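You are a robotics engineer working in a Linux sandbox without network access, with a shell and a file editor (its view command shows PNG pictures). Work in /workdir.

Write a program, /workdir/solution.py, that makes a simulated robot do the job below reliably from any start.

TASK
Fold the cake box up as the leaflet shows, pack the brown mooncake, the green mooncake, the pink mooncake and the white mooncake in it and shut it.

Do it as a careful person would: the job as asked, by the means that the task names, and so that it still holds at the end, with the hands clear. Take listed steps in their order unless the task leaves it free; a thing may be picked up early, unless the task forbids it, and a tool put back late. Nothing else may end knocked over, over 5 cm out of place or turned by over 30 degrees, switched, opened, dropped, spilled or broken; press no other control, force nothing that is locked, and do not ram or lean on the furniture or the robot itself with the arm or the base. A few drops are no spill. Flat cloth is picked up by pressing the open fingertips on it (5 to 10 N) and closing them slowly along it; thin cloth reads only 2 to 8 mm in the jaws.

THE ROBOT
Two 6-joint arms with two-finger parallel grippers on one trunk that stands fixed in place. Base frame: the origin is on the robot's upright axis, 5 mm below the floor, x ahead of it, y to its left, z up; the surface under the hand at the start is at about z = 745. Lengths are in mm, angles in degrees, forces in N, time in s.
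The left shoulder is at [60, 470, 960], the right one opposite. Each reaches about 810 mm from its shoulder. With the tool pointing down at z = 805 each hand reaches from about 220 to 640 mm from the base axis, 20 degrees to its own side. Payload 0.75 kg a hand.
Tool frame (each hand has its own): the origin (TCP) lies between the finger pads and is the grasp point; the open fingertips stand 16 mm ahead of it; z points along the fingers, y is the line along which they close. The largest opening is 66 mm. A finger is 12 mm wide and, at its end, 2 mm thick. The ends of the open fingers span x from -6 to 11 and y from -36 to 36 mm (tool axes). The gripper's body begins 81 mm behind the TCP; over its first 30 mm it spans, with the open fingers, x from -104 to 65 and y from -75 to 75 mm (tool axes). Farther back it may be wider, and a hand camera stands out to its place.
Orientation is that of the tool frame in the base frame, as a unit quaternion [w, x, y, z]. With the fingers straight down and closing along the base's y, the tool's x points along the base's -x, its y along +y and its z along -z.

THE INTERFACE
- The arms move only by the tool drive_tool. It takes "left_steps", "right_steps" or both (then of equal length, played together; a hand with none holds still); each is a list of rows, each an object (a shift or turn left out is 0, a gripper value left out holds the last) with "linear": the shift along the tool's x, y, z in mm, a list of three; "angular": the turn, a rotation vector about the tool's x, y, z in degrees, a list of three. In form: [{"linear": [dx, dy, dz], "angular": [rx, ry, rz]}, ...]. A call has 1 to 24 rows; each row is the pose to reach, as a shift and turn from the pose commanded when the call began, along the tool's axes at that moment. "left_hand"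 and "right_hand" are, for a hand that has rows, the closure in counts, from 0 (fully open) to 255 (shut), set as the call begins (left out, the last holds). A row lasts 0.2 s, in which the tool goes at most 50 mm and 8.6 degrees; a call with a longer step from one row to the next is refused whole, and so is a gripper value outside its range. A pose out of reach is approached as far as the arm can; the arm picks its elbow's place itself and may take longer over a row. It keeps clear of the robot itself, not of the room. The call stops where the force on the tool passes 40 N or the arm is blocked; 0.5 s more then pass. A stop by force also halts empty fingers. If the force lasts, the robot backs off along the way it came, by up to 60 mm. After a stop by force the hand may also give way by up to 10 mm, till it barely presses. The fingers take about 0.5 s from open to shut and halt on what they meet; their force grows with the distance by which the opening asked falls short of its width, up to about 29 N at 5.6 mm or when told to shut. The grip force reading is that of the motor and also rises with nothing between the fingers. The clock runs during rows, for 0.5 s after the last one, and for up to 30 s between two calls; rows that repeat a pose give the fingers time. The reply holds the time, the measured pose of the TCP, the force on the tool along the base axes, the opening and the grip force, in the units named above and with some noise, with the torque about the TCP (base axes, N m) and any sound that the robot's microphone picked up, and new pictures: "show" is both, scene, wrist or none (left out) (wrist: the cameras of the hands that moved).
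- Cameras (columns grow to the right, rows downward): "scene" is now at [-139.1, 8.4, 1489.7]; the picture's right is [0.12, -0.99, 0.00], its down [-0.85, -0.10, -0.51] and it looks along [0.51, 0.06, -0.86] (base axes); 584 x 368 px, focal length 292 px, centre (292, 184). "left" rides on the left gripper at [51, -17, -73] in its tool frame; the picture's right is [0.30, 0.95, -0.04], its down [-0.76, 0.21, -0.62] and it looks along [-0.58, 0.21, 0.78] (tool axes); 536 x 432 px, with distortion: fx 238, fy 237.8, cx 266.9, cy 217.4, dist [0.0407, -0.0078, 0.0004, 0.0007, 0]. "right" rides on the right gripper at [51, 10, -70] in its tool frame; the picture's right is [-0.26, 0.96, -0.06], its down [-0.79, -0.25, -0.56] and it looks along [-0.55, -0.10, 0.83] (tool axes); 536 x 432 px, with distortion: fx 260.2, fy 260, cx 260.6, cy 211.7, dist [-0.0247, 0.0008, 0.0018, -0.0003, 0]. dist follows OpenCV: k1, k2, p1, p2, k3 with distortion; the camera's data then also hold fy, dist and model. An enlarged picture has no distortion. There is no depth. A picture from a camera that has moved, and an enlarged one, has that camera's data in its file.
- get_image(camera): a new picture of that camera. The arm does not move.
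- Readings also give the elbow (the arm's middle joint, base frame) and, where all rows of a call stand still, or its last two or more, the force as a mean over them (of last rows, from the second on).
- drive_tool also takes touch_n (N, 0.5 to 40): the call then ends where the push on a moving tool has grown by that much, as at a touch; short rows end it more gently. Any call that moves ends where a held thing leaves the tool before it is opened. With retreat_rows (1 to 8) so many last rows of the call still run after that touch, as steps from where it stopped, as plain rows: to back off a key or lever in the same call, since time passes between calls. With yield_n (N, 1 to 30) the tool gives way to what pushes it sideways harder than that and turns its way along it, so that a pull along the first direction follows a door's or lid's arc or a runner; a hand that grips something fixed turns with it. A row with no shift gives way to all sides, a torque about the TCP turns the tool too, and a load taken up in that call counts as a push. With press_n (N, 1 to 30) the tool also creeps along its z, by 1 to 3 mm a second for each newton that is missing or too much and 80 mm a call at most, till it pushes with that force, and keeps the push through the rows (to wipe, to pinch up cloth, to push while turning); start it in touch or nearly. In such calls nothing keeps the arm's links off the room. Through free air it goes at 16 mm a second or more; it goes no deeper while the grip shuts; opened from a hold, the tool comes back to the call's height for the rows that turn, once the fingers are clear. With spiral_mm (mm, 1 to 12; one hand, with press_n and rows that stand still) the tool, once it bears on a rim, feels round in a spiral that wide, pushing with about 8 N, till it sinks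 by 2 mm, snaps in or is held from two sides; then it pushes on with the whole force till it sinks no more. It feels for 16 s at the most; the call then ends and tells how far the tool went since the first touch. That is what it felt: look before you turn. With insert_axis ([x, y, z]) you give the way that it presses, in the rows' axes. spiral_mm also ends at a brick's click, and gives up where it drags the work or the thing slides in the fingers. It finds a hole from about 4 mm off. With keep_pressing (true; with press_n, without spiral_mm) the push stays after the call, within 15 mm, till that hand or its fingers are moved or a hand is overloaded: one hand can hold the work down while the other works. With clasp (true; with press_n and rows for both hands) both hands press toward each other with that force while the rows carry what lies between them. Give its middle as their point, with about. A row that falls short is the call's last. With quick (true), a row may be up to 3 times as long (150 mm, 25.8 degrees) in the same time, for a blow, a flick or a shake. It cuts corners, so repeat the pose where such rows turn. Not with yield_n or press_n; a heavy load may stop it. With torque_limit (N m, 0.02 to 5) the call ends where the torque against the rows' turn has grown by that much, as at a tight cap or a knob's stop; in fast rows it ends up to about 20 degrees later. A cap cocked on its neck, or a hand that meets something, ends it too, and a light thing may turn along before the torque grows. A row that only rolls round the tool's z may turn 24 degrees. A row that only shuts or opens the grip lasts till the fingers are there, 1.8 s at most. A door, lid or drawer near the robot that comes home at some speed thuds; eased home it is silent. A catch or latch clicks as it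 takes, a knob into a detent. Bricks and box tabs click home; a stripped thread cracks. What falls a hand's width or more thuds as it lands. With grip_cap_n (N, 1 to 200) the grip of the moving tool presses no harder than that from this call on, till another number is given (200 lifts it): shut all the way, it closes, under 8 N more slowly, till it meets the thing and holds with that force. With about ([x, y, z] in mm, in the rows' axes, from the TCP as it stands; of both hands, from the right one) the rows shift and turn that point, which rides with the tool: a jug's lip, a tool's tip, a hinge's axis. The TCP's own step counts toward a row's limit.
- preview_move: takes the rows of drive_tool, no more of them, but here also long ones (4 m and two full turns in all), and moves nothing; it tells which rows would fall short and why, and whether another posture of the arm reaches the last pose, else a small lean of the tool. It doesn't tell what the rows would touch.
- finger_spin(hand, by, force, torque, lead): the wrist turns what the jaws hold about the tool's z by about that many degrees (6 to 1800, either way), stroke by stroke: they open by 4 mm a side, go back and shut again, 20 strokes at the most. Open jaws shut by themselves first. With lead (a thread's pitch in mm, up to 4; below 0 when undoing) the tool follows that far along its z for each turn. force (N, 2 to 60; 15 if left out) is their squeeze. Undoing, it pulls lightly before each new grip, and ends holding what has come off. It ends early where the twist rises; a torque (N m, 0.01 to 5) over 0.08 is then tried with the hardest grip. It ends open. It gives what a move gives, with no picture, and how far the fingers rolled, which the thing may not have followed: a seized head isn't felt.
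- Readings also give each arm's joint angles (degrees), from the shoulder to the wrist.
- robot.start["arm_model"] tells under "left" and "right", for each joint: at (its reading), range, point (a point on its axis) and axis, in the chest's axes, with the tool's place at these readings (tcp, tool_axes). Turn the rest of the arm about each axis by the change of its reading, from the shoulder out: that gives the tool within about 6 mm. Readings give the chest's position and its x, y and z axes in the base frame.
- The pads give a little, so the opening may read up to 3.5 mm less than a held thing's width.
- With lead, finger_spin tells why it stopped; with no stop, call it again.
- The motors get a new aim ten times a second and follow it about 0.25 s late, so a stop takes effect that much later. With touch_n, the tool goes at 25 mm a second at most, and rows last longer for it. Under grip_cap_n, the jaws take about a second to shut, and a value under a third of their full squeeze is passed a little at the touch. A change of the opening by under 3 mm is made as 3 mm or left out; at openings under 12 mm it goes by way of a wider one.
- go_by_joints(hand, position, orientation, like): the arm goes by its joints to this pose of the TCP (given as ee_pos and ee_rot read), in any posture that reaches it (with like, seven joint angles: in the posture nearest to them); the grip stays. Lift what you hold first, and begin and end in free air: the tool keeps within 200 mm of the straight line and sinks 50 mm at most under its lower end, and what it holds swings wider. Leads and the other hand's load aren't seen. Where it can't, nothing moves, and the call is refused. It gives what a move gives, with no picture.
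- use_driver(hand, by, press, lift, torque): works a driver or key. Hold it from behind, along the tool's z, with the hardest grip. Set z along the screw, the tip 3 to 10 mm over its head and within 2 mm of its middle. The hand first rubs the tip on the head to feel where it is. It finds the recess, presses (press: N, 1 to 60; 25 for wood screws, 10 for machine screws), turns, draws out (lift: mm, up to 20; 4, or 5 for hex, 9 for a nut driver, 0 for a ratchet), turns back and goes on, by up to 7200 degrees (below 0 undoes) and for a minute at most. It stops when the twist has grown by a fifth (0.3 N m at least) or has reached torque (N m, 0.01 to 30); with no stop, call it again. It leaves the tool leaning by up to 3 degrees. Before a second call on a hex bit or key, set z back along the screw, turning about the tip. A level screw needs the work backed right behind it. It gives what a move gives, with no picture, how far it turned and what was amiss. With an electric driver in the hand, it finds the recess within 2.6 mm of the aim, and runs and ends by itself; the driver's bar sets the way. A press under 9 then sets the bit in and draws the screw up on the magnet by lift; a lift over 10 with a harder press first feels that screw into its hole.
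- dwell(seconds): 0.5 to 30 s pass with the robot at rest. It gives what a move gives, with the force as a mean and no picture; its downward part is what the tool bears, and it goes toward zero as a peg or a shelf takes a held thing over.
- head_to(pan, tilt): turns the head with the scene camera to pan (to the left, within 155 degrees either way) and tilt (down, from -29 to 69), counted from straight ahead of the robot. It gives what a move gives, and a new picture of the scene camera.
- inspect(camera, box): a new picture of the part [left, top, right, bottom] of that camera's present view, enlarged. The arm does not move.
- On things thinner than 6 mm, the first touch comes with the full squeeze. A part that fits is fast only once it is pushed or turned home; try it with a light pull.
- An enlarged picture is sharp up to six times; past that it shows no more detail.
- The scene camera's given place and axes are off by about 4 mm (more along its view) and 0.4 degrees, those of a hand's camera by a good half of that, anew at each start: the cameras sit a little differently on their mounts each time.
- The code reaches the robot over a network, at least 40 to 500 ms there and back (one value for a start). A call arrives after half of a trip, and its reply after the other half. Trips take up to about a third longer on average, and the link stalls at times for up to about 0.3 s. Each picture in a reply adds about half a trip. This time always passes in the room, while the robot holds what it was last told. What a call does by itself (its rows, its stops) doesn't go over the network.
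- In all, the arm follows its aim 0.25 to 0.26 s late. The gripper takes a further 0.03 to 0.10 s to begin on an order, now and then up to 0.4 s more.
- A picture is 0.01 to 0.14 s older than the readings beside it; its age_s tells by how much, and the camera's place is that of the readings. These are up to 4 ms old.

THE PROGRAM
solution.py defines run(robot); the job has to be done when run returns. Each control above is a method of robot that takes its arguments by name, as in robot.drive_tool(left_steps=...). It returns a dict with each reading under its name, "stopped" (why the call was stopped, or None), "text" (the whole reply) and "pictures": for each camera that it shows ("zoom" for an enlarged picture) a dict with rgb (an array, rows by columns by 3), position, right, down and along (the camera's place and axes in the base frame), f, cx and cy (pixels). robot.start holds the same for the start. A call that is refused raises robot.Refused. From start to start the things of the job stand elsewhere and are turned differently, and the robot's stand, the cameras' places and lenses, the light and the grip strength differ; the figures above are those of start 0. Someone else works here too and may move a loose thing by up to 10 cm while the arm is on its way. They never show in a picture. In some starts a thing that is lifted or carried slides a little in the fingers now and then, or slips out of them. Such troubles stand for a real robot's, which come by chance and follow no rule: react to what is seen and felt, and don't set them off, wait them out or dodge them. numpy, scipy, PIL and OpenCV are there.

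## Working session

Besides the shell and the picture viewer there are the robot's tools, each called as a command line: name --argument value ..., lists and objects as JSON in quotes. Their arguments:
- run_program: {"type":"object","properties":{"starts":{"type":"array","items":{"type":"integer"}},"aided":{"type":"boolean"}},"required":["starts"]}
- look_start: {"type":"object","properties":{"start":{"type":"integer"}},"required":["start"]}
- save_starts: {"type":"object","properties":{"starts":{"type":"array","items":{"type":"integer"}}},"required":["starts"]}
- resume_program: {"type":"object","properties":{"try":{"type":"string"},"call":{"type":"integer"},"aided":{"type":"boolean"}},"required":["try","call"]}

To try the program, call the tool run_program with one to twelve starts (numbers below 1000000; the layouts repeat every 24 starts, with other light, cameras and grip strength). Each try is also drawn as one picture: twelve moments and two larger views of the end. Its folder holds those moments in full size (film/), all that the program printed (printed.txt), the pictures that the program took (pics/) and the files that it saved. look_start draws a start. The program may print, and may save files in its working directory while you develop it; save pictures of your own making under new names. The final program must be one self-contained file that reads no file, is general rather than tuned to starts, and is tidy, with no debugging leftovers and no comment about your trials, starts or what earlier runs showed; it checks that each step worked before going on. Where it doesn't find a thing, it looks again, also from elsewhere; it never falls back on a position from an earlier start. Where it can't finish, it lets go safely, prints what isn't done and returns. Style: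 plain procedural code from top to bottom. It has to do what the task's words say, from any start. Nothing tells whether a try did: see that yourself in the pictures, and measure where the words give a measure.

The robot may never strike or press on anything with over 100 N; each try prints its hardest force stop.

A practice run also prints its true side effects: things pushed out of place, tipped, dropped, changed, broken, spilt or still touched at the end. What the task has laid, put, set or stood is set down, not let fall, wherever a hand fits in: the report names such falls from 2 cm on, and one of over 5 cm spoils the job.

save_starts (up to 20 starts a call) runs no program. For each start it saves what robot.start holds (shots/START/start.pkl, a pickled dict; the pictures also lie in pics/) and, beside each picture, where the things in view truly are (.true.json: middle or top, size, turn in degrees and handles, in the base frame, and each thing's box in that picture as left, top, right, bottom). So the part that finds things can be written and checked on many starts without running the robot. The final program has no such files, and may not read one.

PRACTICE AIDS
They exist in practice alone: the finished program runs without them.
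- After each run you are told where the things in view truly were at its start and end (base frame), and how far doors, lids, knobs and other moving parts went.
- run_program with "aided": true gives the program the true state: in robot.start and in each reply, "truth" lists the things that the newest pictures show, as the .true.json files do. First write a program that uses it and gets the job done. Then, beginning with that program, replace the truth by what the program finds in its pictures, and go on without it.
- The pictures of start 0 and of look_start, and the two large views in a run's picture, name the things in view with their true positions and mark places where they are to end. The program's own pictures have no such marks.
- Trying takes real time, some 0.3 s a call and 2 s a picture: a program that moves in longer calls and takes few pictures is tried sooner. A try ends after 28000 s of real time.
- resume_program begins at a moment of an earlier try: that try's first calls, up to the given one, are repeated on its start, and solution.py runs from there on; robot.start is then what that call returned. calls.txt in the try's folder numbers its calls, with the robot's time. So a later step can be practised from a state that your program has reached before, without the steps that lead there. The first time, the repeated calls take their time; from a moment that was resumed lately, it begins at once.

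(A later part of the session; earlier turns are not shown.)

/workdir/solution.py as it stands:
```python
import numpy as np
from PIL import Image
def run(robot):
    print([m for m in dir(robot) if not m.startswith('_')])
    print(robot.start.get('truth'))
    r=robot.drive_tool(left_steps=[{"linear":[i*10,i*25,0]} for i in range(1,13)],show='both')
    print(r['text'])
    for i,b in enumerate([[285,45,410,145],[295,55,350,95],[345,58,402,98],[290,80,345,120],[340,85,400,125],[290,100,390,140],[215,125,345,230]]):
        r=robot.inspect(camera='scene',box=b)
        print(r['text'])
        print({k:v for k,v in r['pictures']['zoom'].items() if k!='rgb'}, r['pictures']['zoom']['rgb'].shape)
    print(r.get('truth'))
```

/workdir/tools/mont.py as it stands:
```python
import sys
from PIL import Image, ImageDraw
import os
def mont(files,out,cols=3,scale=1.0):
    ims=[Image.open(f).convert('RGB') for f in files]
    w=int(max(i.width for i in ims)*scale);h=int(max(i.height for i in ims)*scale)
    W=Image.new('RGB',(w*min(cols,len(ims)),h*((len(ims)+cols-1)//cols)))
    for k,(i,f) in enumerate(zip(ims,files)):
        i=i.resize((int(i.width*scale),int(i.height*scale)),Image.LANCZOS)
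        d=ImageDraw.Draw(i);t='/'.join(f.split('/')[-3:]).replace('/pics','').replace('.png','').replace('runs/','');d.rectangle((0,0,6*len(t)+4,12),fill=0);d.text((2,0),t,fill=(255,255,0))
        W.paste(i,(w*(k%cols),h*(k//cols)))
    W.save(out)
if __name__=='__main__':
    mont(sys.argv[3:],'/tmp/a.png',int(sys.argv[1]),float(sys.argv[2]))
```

```bash
cd /workdir; mkdir -p dev; cat > dev/lib0.py <<'E'
import pickle
import numpy as np
import cv2
from scipy.spatial.transform import Rotation as Rot
np.set_printoptions(suppress=True, precision=1, linewidth=200)

HANDS = ("left", "right")
SIDE = {"left": 1.0, "right": -1.0}
S = {"cmd": {}, "last": None, "log": [], "truth": {}, "n": 0}


def unit(v):
    v = np.asarray(v, float)
    return v / np.linalg.norm(v)


def rot(axis, deg):
    return Rot.from_rotvec(unit(axis) * np.radians(deg)).as_matrix()


def pose(R, p):
    T = np.eye(4)
    T[:3, :3] = R
    T[:3, 3] = p
    return T


def read_pose(r, h):
    w, x, y, z = r[h + "_ee_rot"]
    return pose(Rot.from_quat([x, y, z, w]).as_matrix(), r[h + "_ee_pos"])


X, Y, Z = np.eye(3)
TOOL0 = np.array([[0, 0, 1.], [0, 1, 0], [-1, 0, 0]])


def fk(h, q):
    s = SIDE[h]
    R1 = rot(Z, -s * q[0])
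    R2 = R1 @ rot(Y, q[1])
    R3 = R2 @ rot(Y, q[2] - 90)
    R6 = R3 @ rot(X, -s * q[3]) @ rot(Y, q[4]) @ rot(X, -s * q[5])
    sh = np.array([60, 470 * s, 960.])
    el = sh + R2 @ [59.55, 0, 300]
    wr = el + R3 @ [300, 0, 0]
    return pose(R6 @ TOOL0, wr + R6 @ [199.7, 0, 0]), el, wr


def ik(h, T):
    s = SIDE[h]
    w = T[:3, 3] - 199.7 * T[:3, 2] - [60, 470 * s, 960.]
    az = np.degrees(np.arctan2(w[1], w[0]))
    d = np.linalg.norm(w)
    a, b = 305.85, 300.0
    dd = min(d, a + b - 1e-3)
    elev = np.degrees(np.arcsin(w[2] / d))
    al = np.degrees(np.arccos((a * a + dd * dd - b * b) / (2 * a * dd)))
    be = np.degrees(np.arccos((b * b + dd * dd - a * a) / (2 * b * dd)))
    q1 = 90 - (elev + al) - 11.227
    q2 = 90 - (elev - be) - q1
    M = (rot(Z, az) @ rot(Y, q1 + q2 - 90)).T @ T[:3, :3] @ TOOL0.T
    q4 = np.degrees(np.arccos(np.clip(M[0, 0], -1, 1)))
    q3 = np.degrees(np.arctan2(M[1, 0], -M[2, 0]))
    q5 = np.degrees(np.arctan2(M[0, 1], M[0, 2]))
    return np.array([-s * az, q1, q2, -s * q3, q4, -s * q5]), d


def joints(r, h):
    q = r[h + "_joint angles"]
    return np.array([q[0], q[1], q[3], q[4], q[5], q[6]])


def note(r, tag=""):
    S["n"] += 1
    if "left_ee_pos" in r:
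        S["last"] = r
    for t in r.get("truth") or []:
        S["truth"][t["name"].replace("cake box ", "")] = dict(t, n=S["n"])
    S["log"].append(dict(n=S["n"], tag=tag, cmd={h: S["cmd"][h].copy() for h in S["cmd"]}, r={k: v for k, v in r.items() if k != "pictures"},
                         pics={k: {a: b for a, b in v.items()} for k, v in (r.get("pictures") or {}).items()}))
    return r


def dump():
    pickle.dump(S["log"], open("log.pkl", "wb"))


def begin(robot):
    S["robot"] = robot
    for h in HANDS:
        S["cmd"][h] = read_pose(robot.start, h)
    S["n"] = -1
    note(robot.start)


def between(A, B, u):
    rv = Rot.from_matrix(A[:3, :3].T @ B[:3, :3]).as_rotvec()
    return pose(A[:3, :3] @ Rot.from_rotvec(rv * u).as_matrix(), A[:3, 3] + u * (B[:3, 3] - A[:3, 3]))


def apart(A, B):
    return np.linalg.norm(A[:3, 3] - B[:3, 3]), np.degrees(Rot.from_matrix(A[:3, :3].T @ B[:3, :3]).magnitude())


def move(left=None, right=None, lgap=None, rgap=None, mm=40, deg=8, hold=0, show=None, tag="", **kw):
    ways = {h: (w if isinstance(w, list) else [w]) for h, w in (("left", left), ("right", right)) if w is not None}
    gaps = {h: g for h, g in (("left", lgap), ("right", rgap)) if g is not None}
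    for h in gaps:
        ways.setdefault(h, [S["cmd"][h]])
    n = max(len(w) for w in ways.values())
    ways = {h: [S["cmd"][h]] + w + [w[-1]] * (n - len(w)) for h, w in ways.items()}
    rows = {h: [] for h in ways}
    for i in range(n):
        k = 1
        for w in ways.values():
            d, a = apart(w[i], w[i + 1])
            k = max(k, int(np.ceil(d / mm)), int(np.ceil(a / deg)))
        for h, w in ways.items():
            rows[h] += [between(w[i], w[i + 1], (j + 1) / k) for j in range(k)]
    for h in rows:
        rows[h] += [rows[h][-1]] * hold
    total = len(next(iter(rows.values())))
    for i in range(0, total, 24):
        args = dict(kw)
        for h in rows:
            inv = np.linalg.inv(S["cmd"][h])
            ds = [inv @ T for T in rows[h][i:i + 24]]
            args[h + "_steps"] = [{"linear": D[:3, 3].tolist(), "angular": np.degrees(Rot.from_matrix(D[:3, :3]).as_rotvec()).tolist()} for D in ds]
            if h in gaps:
                args[h + "_hand"] = int(round(255 * (1 - np.clip(gaps[h] / 66, 0, 1))))
        if show and i + 24 >= total:
            args["show"] = show
        r = S["robot"].drive_tool(**args)
        for h in rows:
            S["cmd"][h] = rows[h][i:i + 24][-1]
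        note(r, tag)
        if r["stopped"]:
            print("STOPPED", S["n"], tag, r["stopped"])
            break
    return r


def project(cam, P):
    d = np.asarray(P, float) - cam["position"]
    z = d @ cam["along"]
    return np.stack([cam["cx"] + cam["f"] * (d @ cam["right"]) / z, cam["cy"] + cam["f"] * (d @ cam["down"]) / z], -1)


def zoom(P, half, tag=""):
    cam = S["scene"]
    c = project(cam, P)
    w = half * cam["f"] / ((np.asarray(P) - cam["position"]) @ cam["along"])
    b = [int(max(0, c[0] - w)), int(max(0, c[1] - w * .63)), int(min(584, c[0] + w)), int(min(368, c[1] + w * .63))]
    return note(S["robot"].inspect(camera="scene", box=b), tag)


def head_at(P):
    d = np.asarray(P) - [-135, 0, 1495]
    r = note(S["robot"].head_to(pan=float(np.degrees(np.arctan2(d[1], d[0]))), tilt=float(np.degrees(np.arctan2(-d[2], np.hypot(d[0], d[1]))))), "head")
    S["scene"] = r["pictures"]["scene"]
    return r


def axes(z, y):
    z = unit(z)
    x = unit(np.cross(y, z))
    return np.stack([x, np.cross(z, x), z], 1)


DOWN = axes(-Z, Y)
E
cat > dev/e1.py <<'E'

def run(robot):
    begin(robot)
    head_at([400,0,800])
    def rep(r):
        for h in HANDS:
            T=read_pose(r,h)
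            print(S['n'],h,'err',T[:3,3]-S['cmd'][h][:3,3],'dq',joints(r,h)-ik(h,S['cmd'][h])[0],'q',joints(r,h),'F',r[h+'_force'],r[h+'_finger_gap'],'fk',apart(fk(h,joints(r,h))[0],T))
    rep(S['last'])
    rep(move(left=S['cmd']['left'],right=S['cmd']['right'],hold=3))
    rep(move(left=pose(DOWN,[300,450,1000]),right=pose(DOWN,[300,-450,1000]),hold=1,show='both'))
    b=S['truth']['cake box'];B=pose(rot(Z,b['yaw']),b['centre'])
    zoom((B@[0,60,0,1])[:3],290)
    for x in(-70,70):
        for y in (-110,50,220):
            zoom((B@[x,y,0,1])[:3],130)
    v=unit(np.array([300,0,1000])-S['scene']['position'])
    P=np.array([300,0,1000.])
    for h,s in (('left',1),):
        for k,yy in enumerate((np.cross(v,-Y),v,-v)):
            T=pose(axes(-Y*s,yy),P)
            print(ik(h,T))
            rep(move(**{h:T},lgap=66,hold=2,show='wrist'))
            zoom(P+[0,40,0],110); zoom(P+[0,120,0],220)
            if k==0:
                for g in (33,10,0):
                    rep(move(lgap=g,hold=3,show='wrist'));zoom(P+[0,40,0],110)
    dump()
E
cat dev/lib0.py dev/e1.py > solution.py; python3 - <<'E'
import sys,pickle;sys.path.insert(0,'/workdir/dev')
from lib0 import *
d=pickle.load(open('/workdir/shots/0/start.pkl','rb'))
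for h in HANDS:
    T=read_pose(d,h);print(fk(h,joints(d,h)),T,ik(h,T),joints(d,h))
v=unit(np.array([300,0,1000])-[-135,0,1495])
for yy in (np.cross(v,-Y),v,-v): print(ik('left',pose(axes(-Y,yy),[300,0,1000])))
E
```

```text
(array([[  -1. ,    0. ,   -0. ,  313. ],
       [   0. ,    1. ,    0. ,  164.7],
       [   0. ,    0. ,   -1. , 1072.5],
       [   0. ,    0. ,    0. ,    1. ]]), array([ 124.7,  392.1, 1248.6]), array([ 315.7,  162. , 1272.2])) [[  -1.     0.    -0.   313.3]
 [   0.     1.     0.   164.7]
 [   0.     0.    -1.  1072.3]
 [   0.     0.     0.     1. ]] (array([50.3,  8.2, 77.3,  0.1, 95.6, 49.9]), np.float64(507.76785602084925)) [50.3  8.1 77.4  0.1 95.6 49.9]
(array([[  -1. ,   -0. ,   -0. ,  328. ],
       [  -0. ,    1. ,   -0. , -131.3],
       [   0. ,   -0. ,   -1. , 1043.4],
       [   0. ,    0. ,    0. ,    1. ]]), array([ 144.8, -362.9, 1233.7]), array([ 331.1, -128. , 1243.1])) [[  -1.    -0.    -0.   327.8]
 [  -0.     1.    -0.  -131.4]
 [   0.    -0.    -1.  1043.4]
 [   0.     0.     0.     1. ]] (array([51.6, 15.2, 73.1,  0.1, 93. , 51.4]), np.float64(519.7749881706561)) [51.6 15.3 72.9  0.1 93.1 51.3]
(array([ 48.4,  20.1, 117.5, 129.7,  59.7, -10. ]), np.float64(363.67855312074704))
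(array([  48.4,   20.1,  117.5,  129.7,   59.7, -100. ]), np.float64(363.67855312074704))
(array([ 48.4,  20.1, 117.5, 129.7,  59.7,  80. ]), np.float64(363.67855312074704))
```

run_program --starts '[12]' --aided true

```text
start 12: the program ran to its end; ended at 28 s after 26 calls; force stops 0; side effects: none; picture: runs/004_start12/film.png
truly, at the start (base frame, mm): cake box middle [416.0, 22.0, 751.0], turned 14.0 degrees; brown mooncake middle [438.0, -201.0, 764.0], turned 20.0 degrees; cake box inside top [416.0, 24.0, 752.0], turned 14.0 degrees; green mooncake middle [343.0, -290.0, 764.0], turned -156.0 degrees; pink mooncake middle [315.0, -201.0, 764.0], turned 108.0 degrees; white mooncake middle [564.0, -297.0, 764.0], turned 137.0 degrees; cake box left side middle [308.0, -5.0, 751.0], turned to 0.0 degrees (shut 90.0, open 0.0); cake box left back ear middle [283.0, 94.0, 751.0], turned to 0.0 degrees (shut 90.0, open 0.0); cake box back wall middle [391.0, 121.0, 751.0], turned to -0.0 degrees (shut 90.0, open 0.0); cake box left front ear middle [333.0, -105.0, 751.0], turned to -0.0 degrees (shut 90.0, open 0.0); cake box front wall middle [441.0, -77.0, 751.0], turned to -0.0 degrees (shut 90.0, open 0.0); cake box wall top middle [449.0, -105.0, 751.0], turned to -0.0 degrees (shut 90.0, open 0.0); cake box right side middle [525.0, 50.0, 751.0], turned to -0.0 degrees (shut 90.0, open 0.0); cake box inner wall middle [455.0, -132.0, 751.0], turned to -0.0 degrees (shut 90.0, open 0.0); cake box left lid wing middle [268.0, 194.0, 751.0], turned to 0.0 degrees (shut 90.0, open 0.0); cake box right back ear middle [500.0, 148.0, 751.0], turned to 0.0 degrees (shut 90.0, open 0.0)
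truly, at the end (base frame, mm): cake box middle [416.0, 22.0, 751.0], turned 14.0 degrees; brown mooncake middle [438.0, -201.0, 764.0], turned 20.0 degrees; cake box inside top [416.0, 24.0, 752.0], turned 14.0 degrees; green mooncake middle [343.0, -290.0, 764.0], turned -156.0 degrees; pink mooncake middle [315.0, -201.0, 764.0], turned 108.0 degrees; white mooncake middle [564.0, -297.0, 764.0], turned 137.0 degrees; cake box left side middle [308.0, -5.0, 751.0], turned to 0.0 degrees (shut 90.0, open 0.0); cake box left back ear middle [283.0, 94.0, 751.0], turned to 0.0 degrees (shut 90.0, open 0.0); cake box left front ear middle [333.0, -105.0, 751.0], turned to -0.0 degrees (shut 90.0, open 0.0); cake box back wall middle [391.0, 121.0, 751.0], turned to -0.0 degrees (shut 90.0, open 0.0); cake box front wall middle [441.0, -77.0, 751.0], turned to -0.0 degrees (shut 90.0, open 0.0); cake box wall top middle [449.0, -105.0, 751.0], turned to -0.0 degrees (shut 90.0, open 0.0); cake box left lid wing middle [268.0, 194.0, 751.0], turned to 0.0 degrees (shut 90.0, open 0.0); cake box inner wall middle [455.0, -132.0, 751.0], turned to -0.0 degrees (shut 90.0, open 0.0); cake box lid middle [368.0, 216.0, 751.0], turned to -0.0 degrees (shut 90.0, open 0.0); cake box right side middle [525.0, 50.0, 751.0], turned to -0.0 degrees (shut 90.0, open 0.0)
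truly, parts that move: cake box left side turns from 90 (shut) to 0 (open) degrees: 0 at the start, 0 to 0 on the way, 0 at the end; cake box left back ear turns from 90 (shut) to 0 (open) degrees: 0 at the start, 0 to 0 on the way, 0 at the end; cake box back wall turns from 90 (shut) to 0 (open) degrees: -0 at the start, -0 to -0 on the way, -0 at the end; cake box left front ear turns from 90 (shut) to 0 (open) degrees: -0 at the start, -0 to -0 on the way, -0 at the end; cake box front wall turns from 90 (shut) to 0 (open) degrees: -0 at the start, -0 to -0 on the way, -0 at the end; cake box wall top turns from 90 (shut) to 0 (open) degrees: -0 at the start, -0 to -0 on the way, -0 at the end; cake box right side turns from 90 (shut) to 0 (open) degrees: -0 at the start, -0 to -0 on the way, -0 at the end; cake box inner wall turns from 90 (shut) to 0 (open) degrees: -0 at the start, -0 to -0 on the way, -0 at the end
.4 1.7] dq [-0.4 -0.5  0.3 -0.4  0.   0.2] q [ 48.   19.6 117.8 129.3  59.7  -9.4] F [-4.9, 7.1, 3.7] 65.9 fk (np.float64(0.5646079477614371), np.float64(0.05694417226024786))
11 right err [0.2 3.  0.2] dq [ 0.4  0.1 -0.1  0.3 -0.1  0.2] q [  5.2 -21.1 122.9   0.3  78.1   5. ] F [6.7, 2.0, 1.4] 65.9 fk (np.float64(0.3041083682645998), np.float64(0.08815067464892477))
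14 left err [1.6 2.4 2. ] dq [-0.4 -0.5  0.3 -0.1  0.   0.1] q [ 48.   19.6 117.8 129.6  59.7  -9.5] F [-4.2, 5.6, 4.3] 33.0 fk (np.float64(0.555866254302124), np.float64(0.16603964497374407))
14 right err [0.2 3.  0.2] dq [ 0.4  0.1 -0.1  0.3 -0.1  0.2] q [  5.2 -21.1 122.9   0.3  78.1   5. ] F [6.3, 2.2, 2.4] 65.9 fk (np.float64(0.3041083682645998), np.float64(0.08815067464892477))
16 left err [2.2 2.6 1.1] dq [-0.4 -0.5  0.3 -0.1 -0.4  0. ] q [ 48.   19.6 117.8 129.6  59.3  -9.6] F [-1.6, 4.5, 0.6] 9.9 fk (np.float64(0.5205920716874367), np.float64(0.09764572970575708))
16 right err [0.2 3.  0.2] dq [ 0.4  0.1 -0.1  0.3 -0.1  0.2] q [  5.2 -21.1 122.9   0.3  78.1   5. ] F [6.9, 2.3, 1.6] 65.9 fk (np.float64(0.3041083682645998), np.float64(0.08815067464892477))
18 left err [1.6 2.5 1.9] dq [-0.4 -0.5  0.2 -0.3 -0.1  0.1] q [ 48.   19.6 117.7 129.4  59.6  -9.5] F [-6.4, 6.1, 2.1] 0.0 fk (np.float64(0.22723512530740306), np.float64(0.13979231476022635))
18 right err [0.2 3.  0.2] dq [ 0.4  0.1 -0.1  0.3 -0.1  0.2] q [  5.2 -21.1 122.9   0.3  78.1   5. ] F [6.6, 2.3, 1.9] 65.9 fk (np.float64(0.3041083682645998), np.float64(0.08815067464892477))
(array([ 48.4,  20.1, 117.5, 129.7,  59.7, -99.6]), np.float64(363.67855312074704))
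20 left err [-0.1  1.7  1.6] dq [-0.2 -0.5  0.2 -0.4 -0.2  0.8] q [ 48.2  19.6 117.7 129.3  59.5 -98.8] F [-3.4, 3.4, 0.0] 65.9 fk (np.float64(0.14541763928691975), np.float64(0.1254772330781973))
20 right err [0.2 3.  0.2] dq [ 0.4  0.1 -0.1  0.3 -0.1  0.2] q [  5.2 -21.1 122.9   0.3  78.1   5. ] F [7.5, 2.8, 1.5] 65.9 fk (np.float64(0.3041083682645998), np.float64(0.08815067464892477))
(array([ 48.4,  20.1, 117.5, 129.7,  59.7,  80.4]), np.float64(363.67855312074704))
24 left err [-1.6  1.4  1.1] dq [  -0.2   -0.5    0.    -1.2   -0.3 -255.4] q [  48.2   19.6  117.5  128.5   59.4 -175. ] F [-3.1, 3.8, -1.0] 65.9 fk (np.float64(0.352044091492154), np.float64(0.04927170866639193))
24 right err [0.2 3.  0.2] dq [ 0.4  0.1 -0.1  0.3 -0.1  0.2] q [  5.2 -21.1 122.9   0.3  78.1   5. ] F [6.7, 2.9, 2.2] 65.9 fk (np.float64(0.3041083682645998), np.float64(0.08815067464892477))
```

```bash
cd /workdir; d=$(ls -d runs/* | tail -1); ls $d $d/pics; cat $d/printed.txt; cat $d/calls.txt
```

```text
runs/004_start12:
calls.txt
film
film.png
log.pkl
pics
printed.txt
solution.py

runs/004_start12/pics:
000_left.json
000_left.png
000_right.json
000_right.png
000_scene.json
000_scene.png
001_scene.json
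001_scene.png
003_left.json
003_left.png
003_right.json
003_right.png
003_scene.json
003_scene.png
004_zoom.json
004_zoom.png
005_zoom.json
005_zoom.png
006_zoom.json
006_zoom.png
007_zoom.json
007_zoom.png
008_zoom.json
008_zoom.png
009_zoom.json
009_zoom.png
010_zoom.json
010_zoom.png
011_left.json
011_left.png
013_zoom.json
013_zoom.png
014_zoom.json
014_zoom.png
015_left.json
015_left.png
016_zoom.json
016_zoom.png
017_left.json
017_left.png
018_zoom.json
018_zoom.png
019_left.json
019_left.png
021_zoom.json
021_zoom.png
022_left.json
022_left.png
023_zoom.json
023_zoom.png
024_zoom.json
024_zoom.png
027_left.json
027_left.png
028_zoom.json
028_zoom.png
029_zoom.json
029_zoom.png
1 left err [-0.2 -0.1  0. ] dq [ 0.1  0.2 -0.3  0.   0.3 -0. ] q [57.4 42.4 46.   0.1 93.2 57. ] F [-1.8, 2.8, -1.0] 65.9 fk (np.float64(0.6089933763818907), np.float64(0.21619769303517394))
1 right err [-0.2  0.4  0. ] dq [-0.1  0.  -0.   0.2  0.1 -0.1] q [19.9 -3.1 90.6  0.2 93.6 19.8] F [-0.3, -0.4, -0.9] 65.9 fk (np.float64(0.3773930003102701), np.float64(0.10065314219001079))
2 left err [-0.2 -0.1  0. ] dq [ 0.1  0.2 -0.3  0.   0.3 -0. ] q [57.4 42.4 46.   0.1 93.2 57. ] F [-2.9, 3.0, -1.1] 65.9 fk (np.float64(0.6089933763818907), np.float64(0.21619769303517394))
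2 right err [-0.2  0.4  0. ] dq [-0.1  0.  -0.   0.2  0.1 -0.1] q [19.9 -3.1 90.6  0.2 93.6 19.8] F [-2.7, -0.1, -0.3] 65.9 fk (np.float64(0.3773930003102701), np.float64(0.10065314219001079))
3 left err [ 2.2  1.  -2.6] dq [-1.2  0.6  0.1  1.1 -0.5 -1.6] q [  3.6 -20.6 123.1   1.1  77.7   3.2] F [7.4, -2.2, 1.8] 65.9 fk (np.float64(0.5721429227063737), np.float64(0.16512513924988861))
3 right err [0.3 3.1 0.2] dq [ 0.4  0.1 -0.1  0.3  0.   0.2] q [  5.2 -21.1 122.9   0.3  78.2   5. ] F [7.3, 2.6, 2.8] 65.9 fk (np.float64(0.28533928517167906), np.float64(0.06236604659711017))
(array([ 48.4,  20.1, 117.5, 129.7,  59.7,  -9.6]), np.float64(363.67855312074704))
11 left err [1.2 2.4 1.7] dq [-0.4 -0.5  0.3 -0.4  0.   0.2] q [ 48.   19.6 117.8 129.3  59.7  -9.4] F [-4.9, 7.1, 3.7] 65.9 fk (np.float64(0.5646079477614371), np.float64(0.05694417226024786))
11 right err [0.2 3.  0.2] dq [ 0.4  0.1 -0.1  0.3 -0.1  0.2] q [  5.2 -21.1 122.9   0.3  78.1   5. ] F [6.7, 2.0, 1.4] 65.9 fk (np.float64(0.3041083682645998), np.float64(0.08815067464892477))
14 left err [1.6 2.4 2. ] dq [-0.4 -0.5  0.3 -0.1  0.   0.1] q [ 48.   19.6 117.8 129.6  59.7  -9.5] F [-4.2, 5.6, 4.3] 33.0 fk (np.float64(0.555866254302124), np.float64(0.16603964497374407))
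14 right err [0.2 3.  0.2] dq [ 0.4  0.1 -0.1  0.3 -0.1  0.2] q [  5.2 -21.1 122.9   0.3  78.1   5. ] F [6.3, 2.2, 2.4] 65.9 fk (np.float64(0.3041083682645998), np.float64(0.08815067464892477))
16 left err [2.2 2.6 1.1] dq [-0.4 -0.5  0.3 -0.1 -0.4  0. ] q [ 48.   19.6 117.8 129.6  59.3  -9.6] F [-1.6, 4.5, 0.6] 9.9 fk (np.float64(0.5205920716874367), np.float64(0.09764572970575708))
16 right err [0.2 3.  0.2] dq [ 0.4  0.1 -0.1  0.3 -0.1  0.2] q [  5.2 -21.1 122.9   0.3  78.1   5. ] F [6.9, 2.3, 1.6] 65.9 fk (np.float64(0.3041083682645998), np.float64(0.08815067464892477))
18 left err [1.6 2.5 1.9] dq [-0.4 -0.5  0.2 -0.3 -0.1  0.1] q [ 48.   19.6 117.7 129.4  59.6  -9.5] F [-6.4, 6.1, 2.1] 0.0 fk (np.float64(0.22723512530740306), np.float64(0.13979231476022635))
18 right err [0.2 3.  0.2] dq [ 0.4  0.1 -0.1  0.3 -0.1  0.2] q [  5.2 -21.1 122.9   0.3  78.1   5. ] F [6.6, 2.3, 1.9] 65.9 fk (np.float64(0.3041083682645998), np.float64(0.08815067464892477))
(array([ 48.4,  20.1, 117.5, 129.7,  59.7, -99.6]), np.float64(363.67855312074704))
20 left err [-0.1  1.7  1.6] dq [-0.2 -0.5  0.2 -0.4 -0.2  0.8] q [ 48.2  19.6 117.7 129.3  59.5 -98.8] F [-3.4, 3.4, 0.0] 65.9 fk (np.float64(0.14541763928691975), np.float64(0.1254772330781973))
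20 right err [0.2 3.  0.2] dq [ 0.4  0.1 -0.1  0.3 -0.1  0.2] q [  5.2 -21.1 122.9   0.3  78.1   5. ] F [7.5, 2.8, 1.5] 65.9 fk (np.float64(0.3041083682645998), np.float64(0.08815067464892477))
(array([ 48.4,  20.1, 117.5, 129.7,  59.7,  80.4]), np.float64(363.67855312074704))
24 left err [-1.6  1.4  1.1] dq [  -0.2   -0.5    0.    -1.2   -0.3 -255.4] q [  48.2   19.6  117.5  128.5   59.4 -175. ] F [-3.1, 3.8, -1.0] 65.9 fk (np.float64(0.352044091492154), np.float64(0.04927170866639193))
24 right err [0.2 3.  0.2] dq [ 0.4  0.1 -0.1  0.3 -0.1  0.2] q [  5.2 -21.1 122.9   0.3  78.1   5. ] F [6.7, 2.9, 2.2] 65.9 fk (np.float64(0.3041083682645998), np.float64(0.08815067464892477))
1 1.2 s head_to
2 2.8 s drive_tool
3 6.2 s drive_tool
4 6.7 s inspect
5 7.0 s inspect
6 7.3 s inspect
7 7.6 s inspect
8 7.9 s inspect
9 8.2 s inspect
10 8.5 s inspect
11 12.3 s drive_tool
12 12.6 s inspect
13 12.9 s inspect
14 14.8 s drive_tool
15 15.1 s inspect
16 16.9 s drive_tool
17 17.2 s inspect
18 19.0 s drive_tool
19 19.3 s inspect
20 22.9 s drive_tool
21 23.2 s inspect
22 23.5 s inspect
23 26.6 s drive_tool
24 27.5 s drive_tool
25 27.8 s inspect
26 28.1 s inspect
```

```bash
cd /workdir; python3 tools/mont.py 3 1 runs/004_start12/pics/0{04,05,06,07,08,09,10,13,14,16,18,21,23,24}_zoom.png runs/004_start12/pics/019_left.png
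```

```text
(no output)
```

View /tmp/a.png

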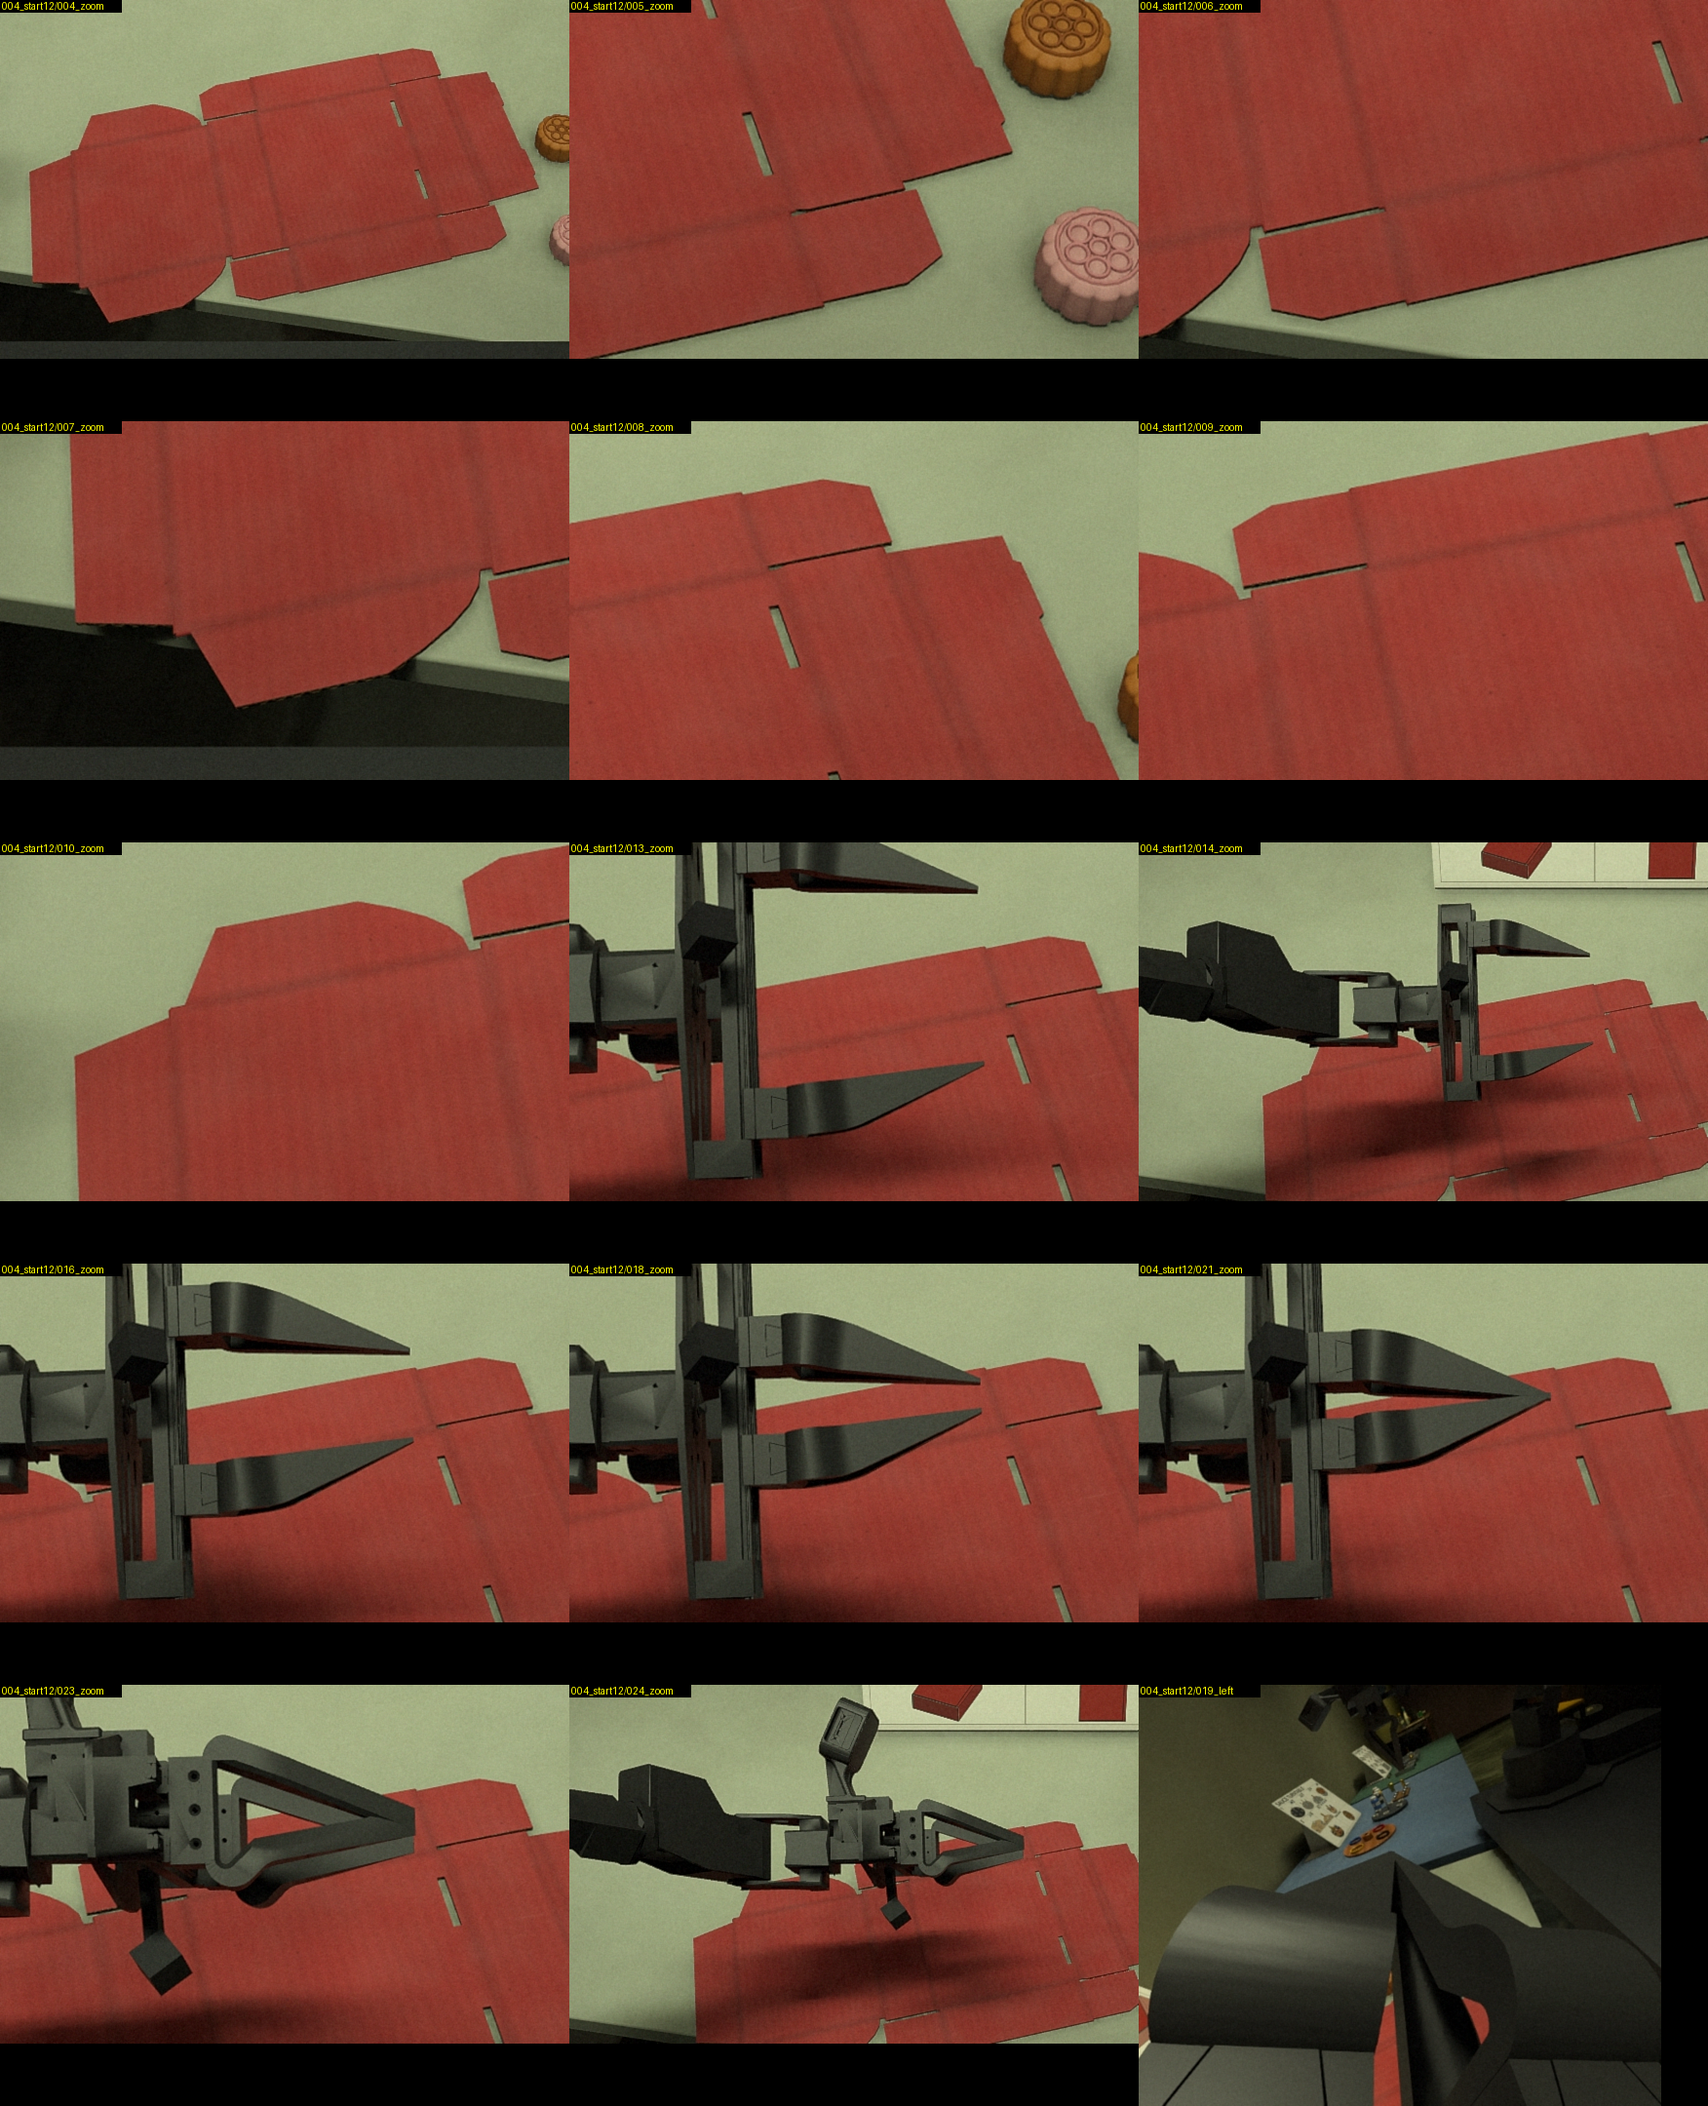

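```bash
cd /workdir; cat > /tmp/m.py <<'E'
import sys,pickle;sys.path.insert(0,'/workdir/dev')
from lib0 import *
L=pickle.load(open('/workdir/runs/004_start12/log.pkl','rb'))
B=pose(rot(Z,14.3),[416.3,22.3,752.3])
k=3.4
xs=np.arange(-150,150,1/k);ys=np.arange(-200,330,1/k)
Yg,Xg=np.meshgrid(ys,xs)
P=np.stack([Xg,Yg,0*Xg],-1)@B[:3,:3].T+B[:3,3]
out=np.zeros(Xg.shape+(3,),np.uint8)
for i in range(4,11):
    c=L[i]['pics']['zoom'];uv=(project(c,P)-.5).astype(np.float32)
    im=cv2.remap(c['rgb'],uv[...,0],uv[...,1],cv2.INTER_CUBIC)
    ok=(uv[...,0]>1)&(uv[...,0]<582)&(uv[...,1]>1)&(uv[...,1]<366)
    out[ok]=im[ok]
np.save('/tmp/rect.npy',out)
m=((out[...,0].astype(int)-out[...,1])>40).astype(np.uint8)
m=cv2.medianBlur(m,5)
cs,_=cv2.findContours(m,cv2.RETR_LIST,cv2.CHAIN_APPROX_NONE)
for c in cs:
    if cv2.contourArea(c)>500:
        a=cv2.approxPolyDP(c,2.2,True)[:,0]
        print(len(a),[(round(float(xs[q[1]]),1),round(float(ys[q[0]]),1)) for q in a])
for v in range(-200,330,50): cv2.line(out,(int((v+200)*k),0),(int((v+200)*k),20),(0,0,0));cv2.putText(out,str(v),(int((v+200)*k),35),0,.5,(0,0,0))
cv2.imwrite('/tmp/a.png',out[...,::-1])
# gripper
ims=[]
for n,(a,b),off in ((12,(1,2),0),(19,(1,2),0),(13,(1,2),0),(21,(0,2),-33),(22,(0,2),0)):
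    c=L[n]['pics']['zoom']
    r=[l for l in L[:n+1] if 'left_ee_pos' in l['r']][-1]['r']
    T=read_pose(r,'left')
    kk=5 if n in(12,19,21) else 2.2
    zs=np.arange(-800,100)/kk+5;us=np.arange(-290,290)/kk
    Zg,Ug=np.meshgrid(zs,us)
    Q=np.zeros(Zg.shape+(3,));Q[...,a]=Ug;Q[...,2]=Zg;Q[...,1-a]=off
    uv=(project(c,Q@T[:3,:3].T+T[:3,3])-.5).astype(np.float32)
    im=cv2.remap(c['rgb'],uv[...,0],uv[...,1],cv2.INTER_CUBIC)
    im=(255*(im/255.)**.6).astype(np.uint8)
    st=10 if kk>3 else 20
    for v in range(-400,100,st):
        x=int((v-5)*kk+800);cv2.line(im,(x,0),(x,580),(0,120,255),1);cv2.putText(im,str(v),(x,12),0,.35,(255,255,0))
    for v in range(-200,200,st):
        y=int(v*kk+290);cv2.line(im,(0,y),(900,y),(0,120,255),1);cv2.putText(im,str(v),(0,y),0,.35,(255,255,0))
    ims.append(im)
ims.append(ims[0]*0)
cv2.imwrite('/tmp/b.png',np.vstack([np.hstack(ims[i:i+2]) for i in (0,2,4)])[...,::-1])
E
python3 /tmp/m.py
```

```text
7 [(38.2, -74.1), (38.2, -71.5), (39.4, -70.3), (74.1, -70.6), (75.6, -71.8), (74.7, -75.3), (39.4, -75.3)]
8 [(-57.9, -73.8), (-57.9, -71.2), (-56.8, -70.0), (-21.5, -70.3), (-20.3, -71.8), (-20.3, -73.8), (-21.5, -75.0), (-56.8, -75.0)]
95 [(-71.5, -186.5), (-57.9, -186.5), (-53.8, -189.7), (-23.8, -189.7), (-20.9, -186.8), (38.2, -187.1), (41.8, -190.0), (72.4, -190.3), (75.3, -187.4), (89.7, -187.4), (90.6, -186.5), (93.2, -132.9), (94.4, -131.8), (97.4, -131.8), (98.2, -130.6), (98.2, -92.1), (99.1, -91.8), (99.7, -93.2), (99.7, -135.6), (100.9, -136.8), (135.3, -136.8), (137.4, -134.4), (145.9, -117.1), (145.6, -78.2), (147.6, -75.6), (147.9, 65.3), (147.6, 70.9), (145.6, 73.5), (145.9, 110.6), (135.6, 129.7), (100.6, 129.7), (99.7, 119.7), (99.4, 72.9), (97.6, 72.1), (95.9, 75.6), (96.5, 125.9), (95.0, 127.1), (92.9, 127.1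), (91.8, 128.5), (91.8, 131.2), (92.9, 132.9), (100.3, 134.4), (108.8, 139.7), (117.9, 149.4), (126.8, 162.9), (135.0, 179.1), (135.3, 245.9), (92.6, 263.5), (92.1, 269.7), (87.6, 270.6), (86.5, 271.8), (75.9, 311.5), (74.7, 312.9), (-55.9, 313.2), (-59.1, 305.3), (-67.9, 273.2), (-69.1, 271.5), (-72.9, 271.2), (-75.0, 269.4), (-75.3, 263.8), (-116.5, 246.8), (-116.8, 180.6), (-107.6, 162.6), (-98.5, 149.1), (-90.3, 140.3), (-81.8, 135.0), (-75.9, 133.8), (-74.7, 132.6), (-74.7, 129.4), (-75.9, 127.6), (-78.2, 127.1), (-78.2, 76.2), (-80.6, 72.6), (-81.8, 73.5), (-81.5, 129.7), (-82.4, 130.6), (-117.1, 130.6), (-127.6, 110.6), (-127.6, 73.8), (-129.7, 72.1), (-129.7, -75.6), (-127.9, -77.1), (-127.9, -114.7), (-118.8, -133.8), (-116.8, -135.6), (-82.6, -135.6), (-81.5, -130.0), (-82.1, -77.1), (-81.2, -76.2), (-79.7, -77.1), (-78.8, -81.2), (-80.0, -85.0), (-80.0, -130.3), (-75.9, -132.1), (-72.9, -184.7)]
15 [(-150.0, -185.3), (-150.0, -200.0), (-111.5, -200.0), (-112.1, -195.0), (-113.5, -192.4), (-116.2, -190.6), (-117.4, -186.5), (-120.9, -183.5), (-124.4, -183.2), (-129.1, -179.4), (-133.8, -180.3), (-140.0, -179.7), (-145.0, -182.1), (-146.5, -186.2), (-147.9, -185.0)]
```

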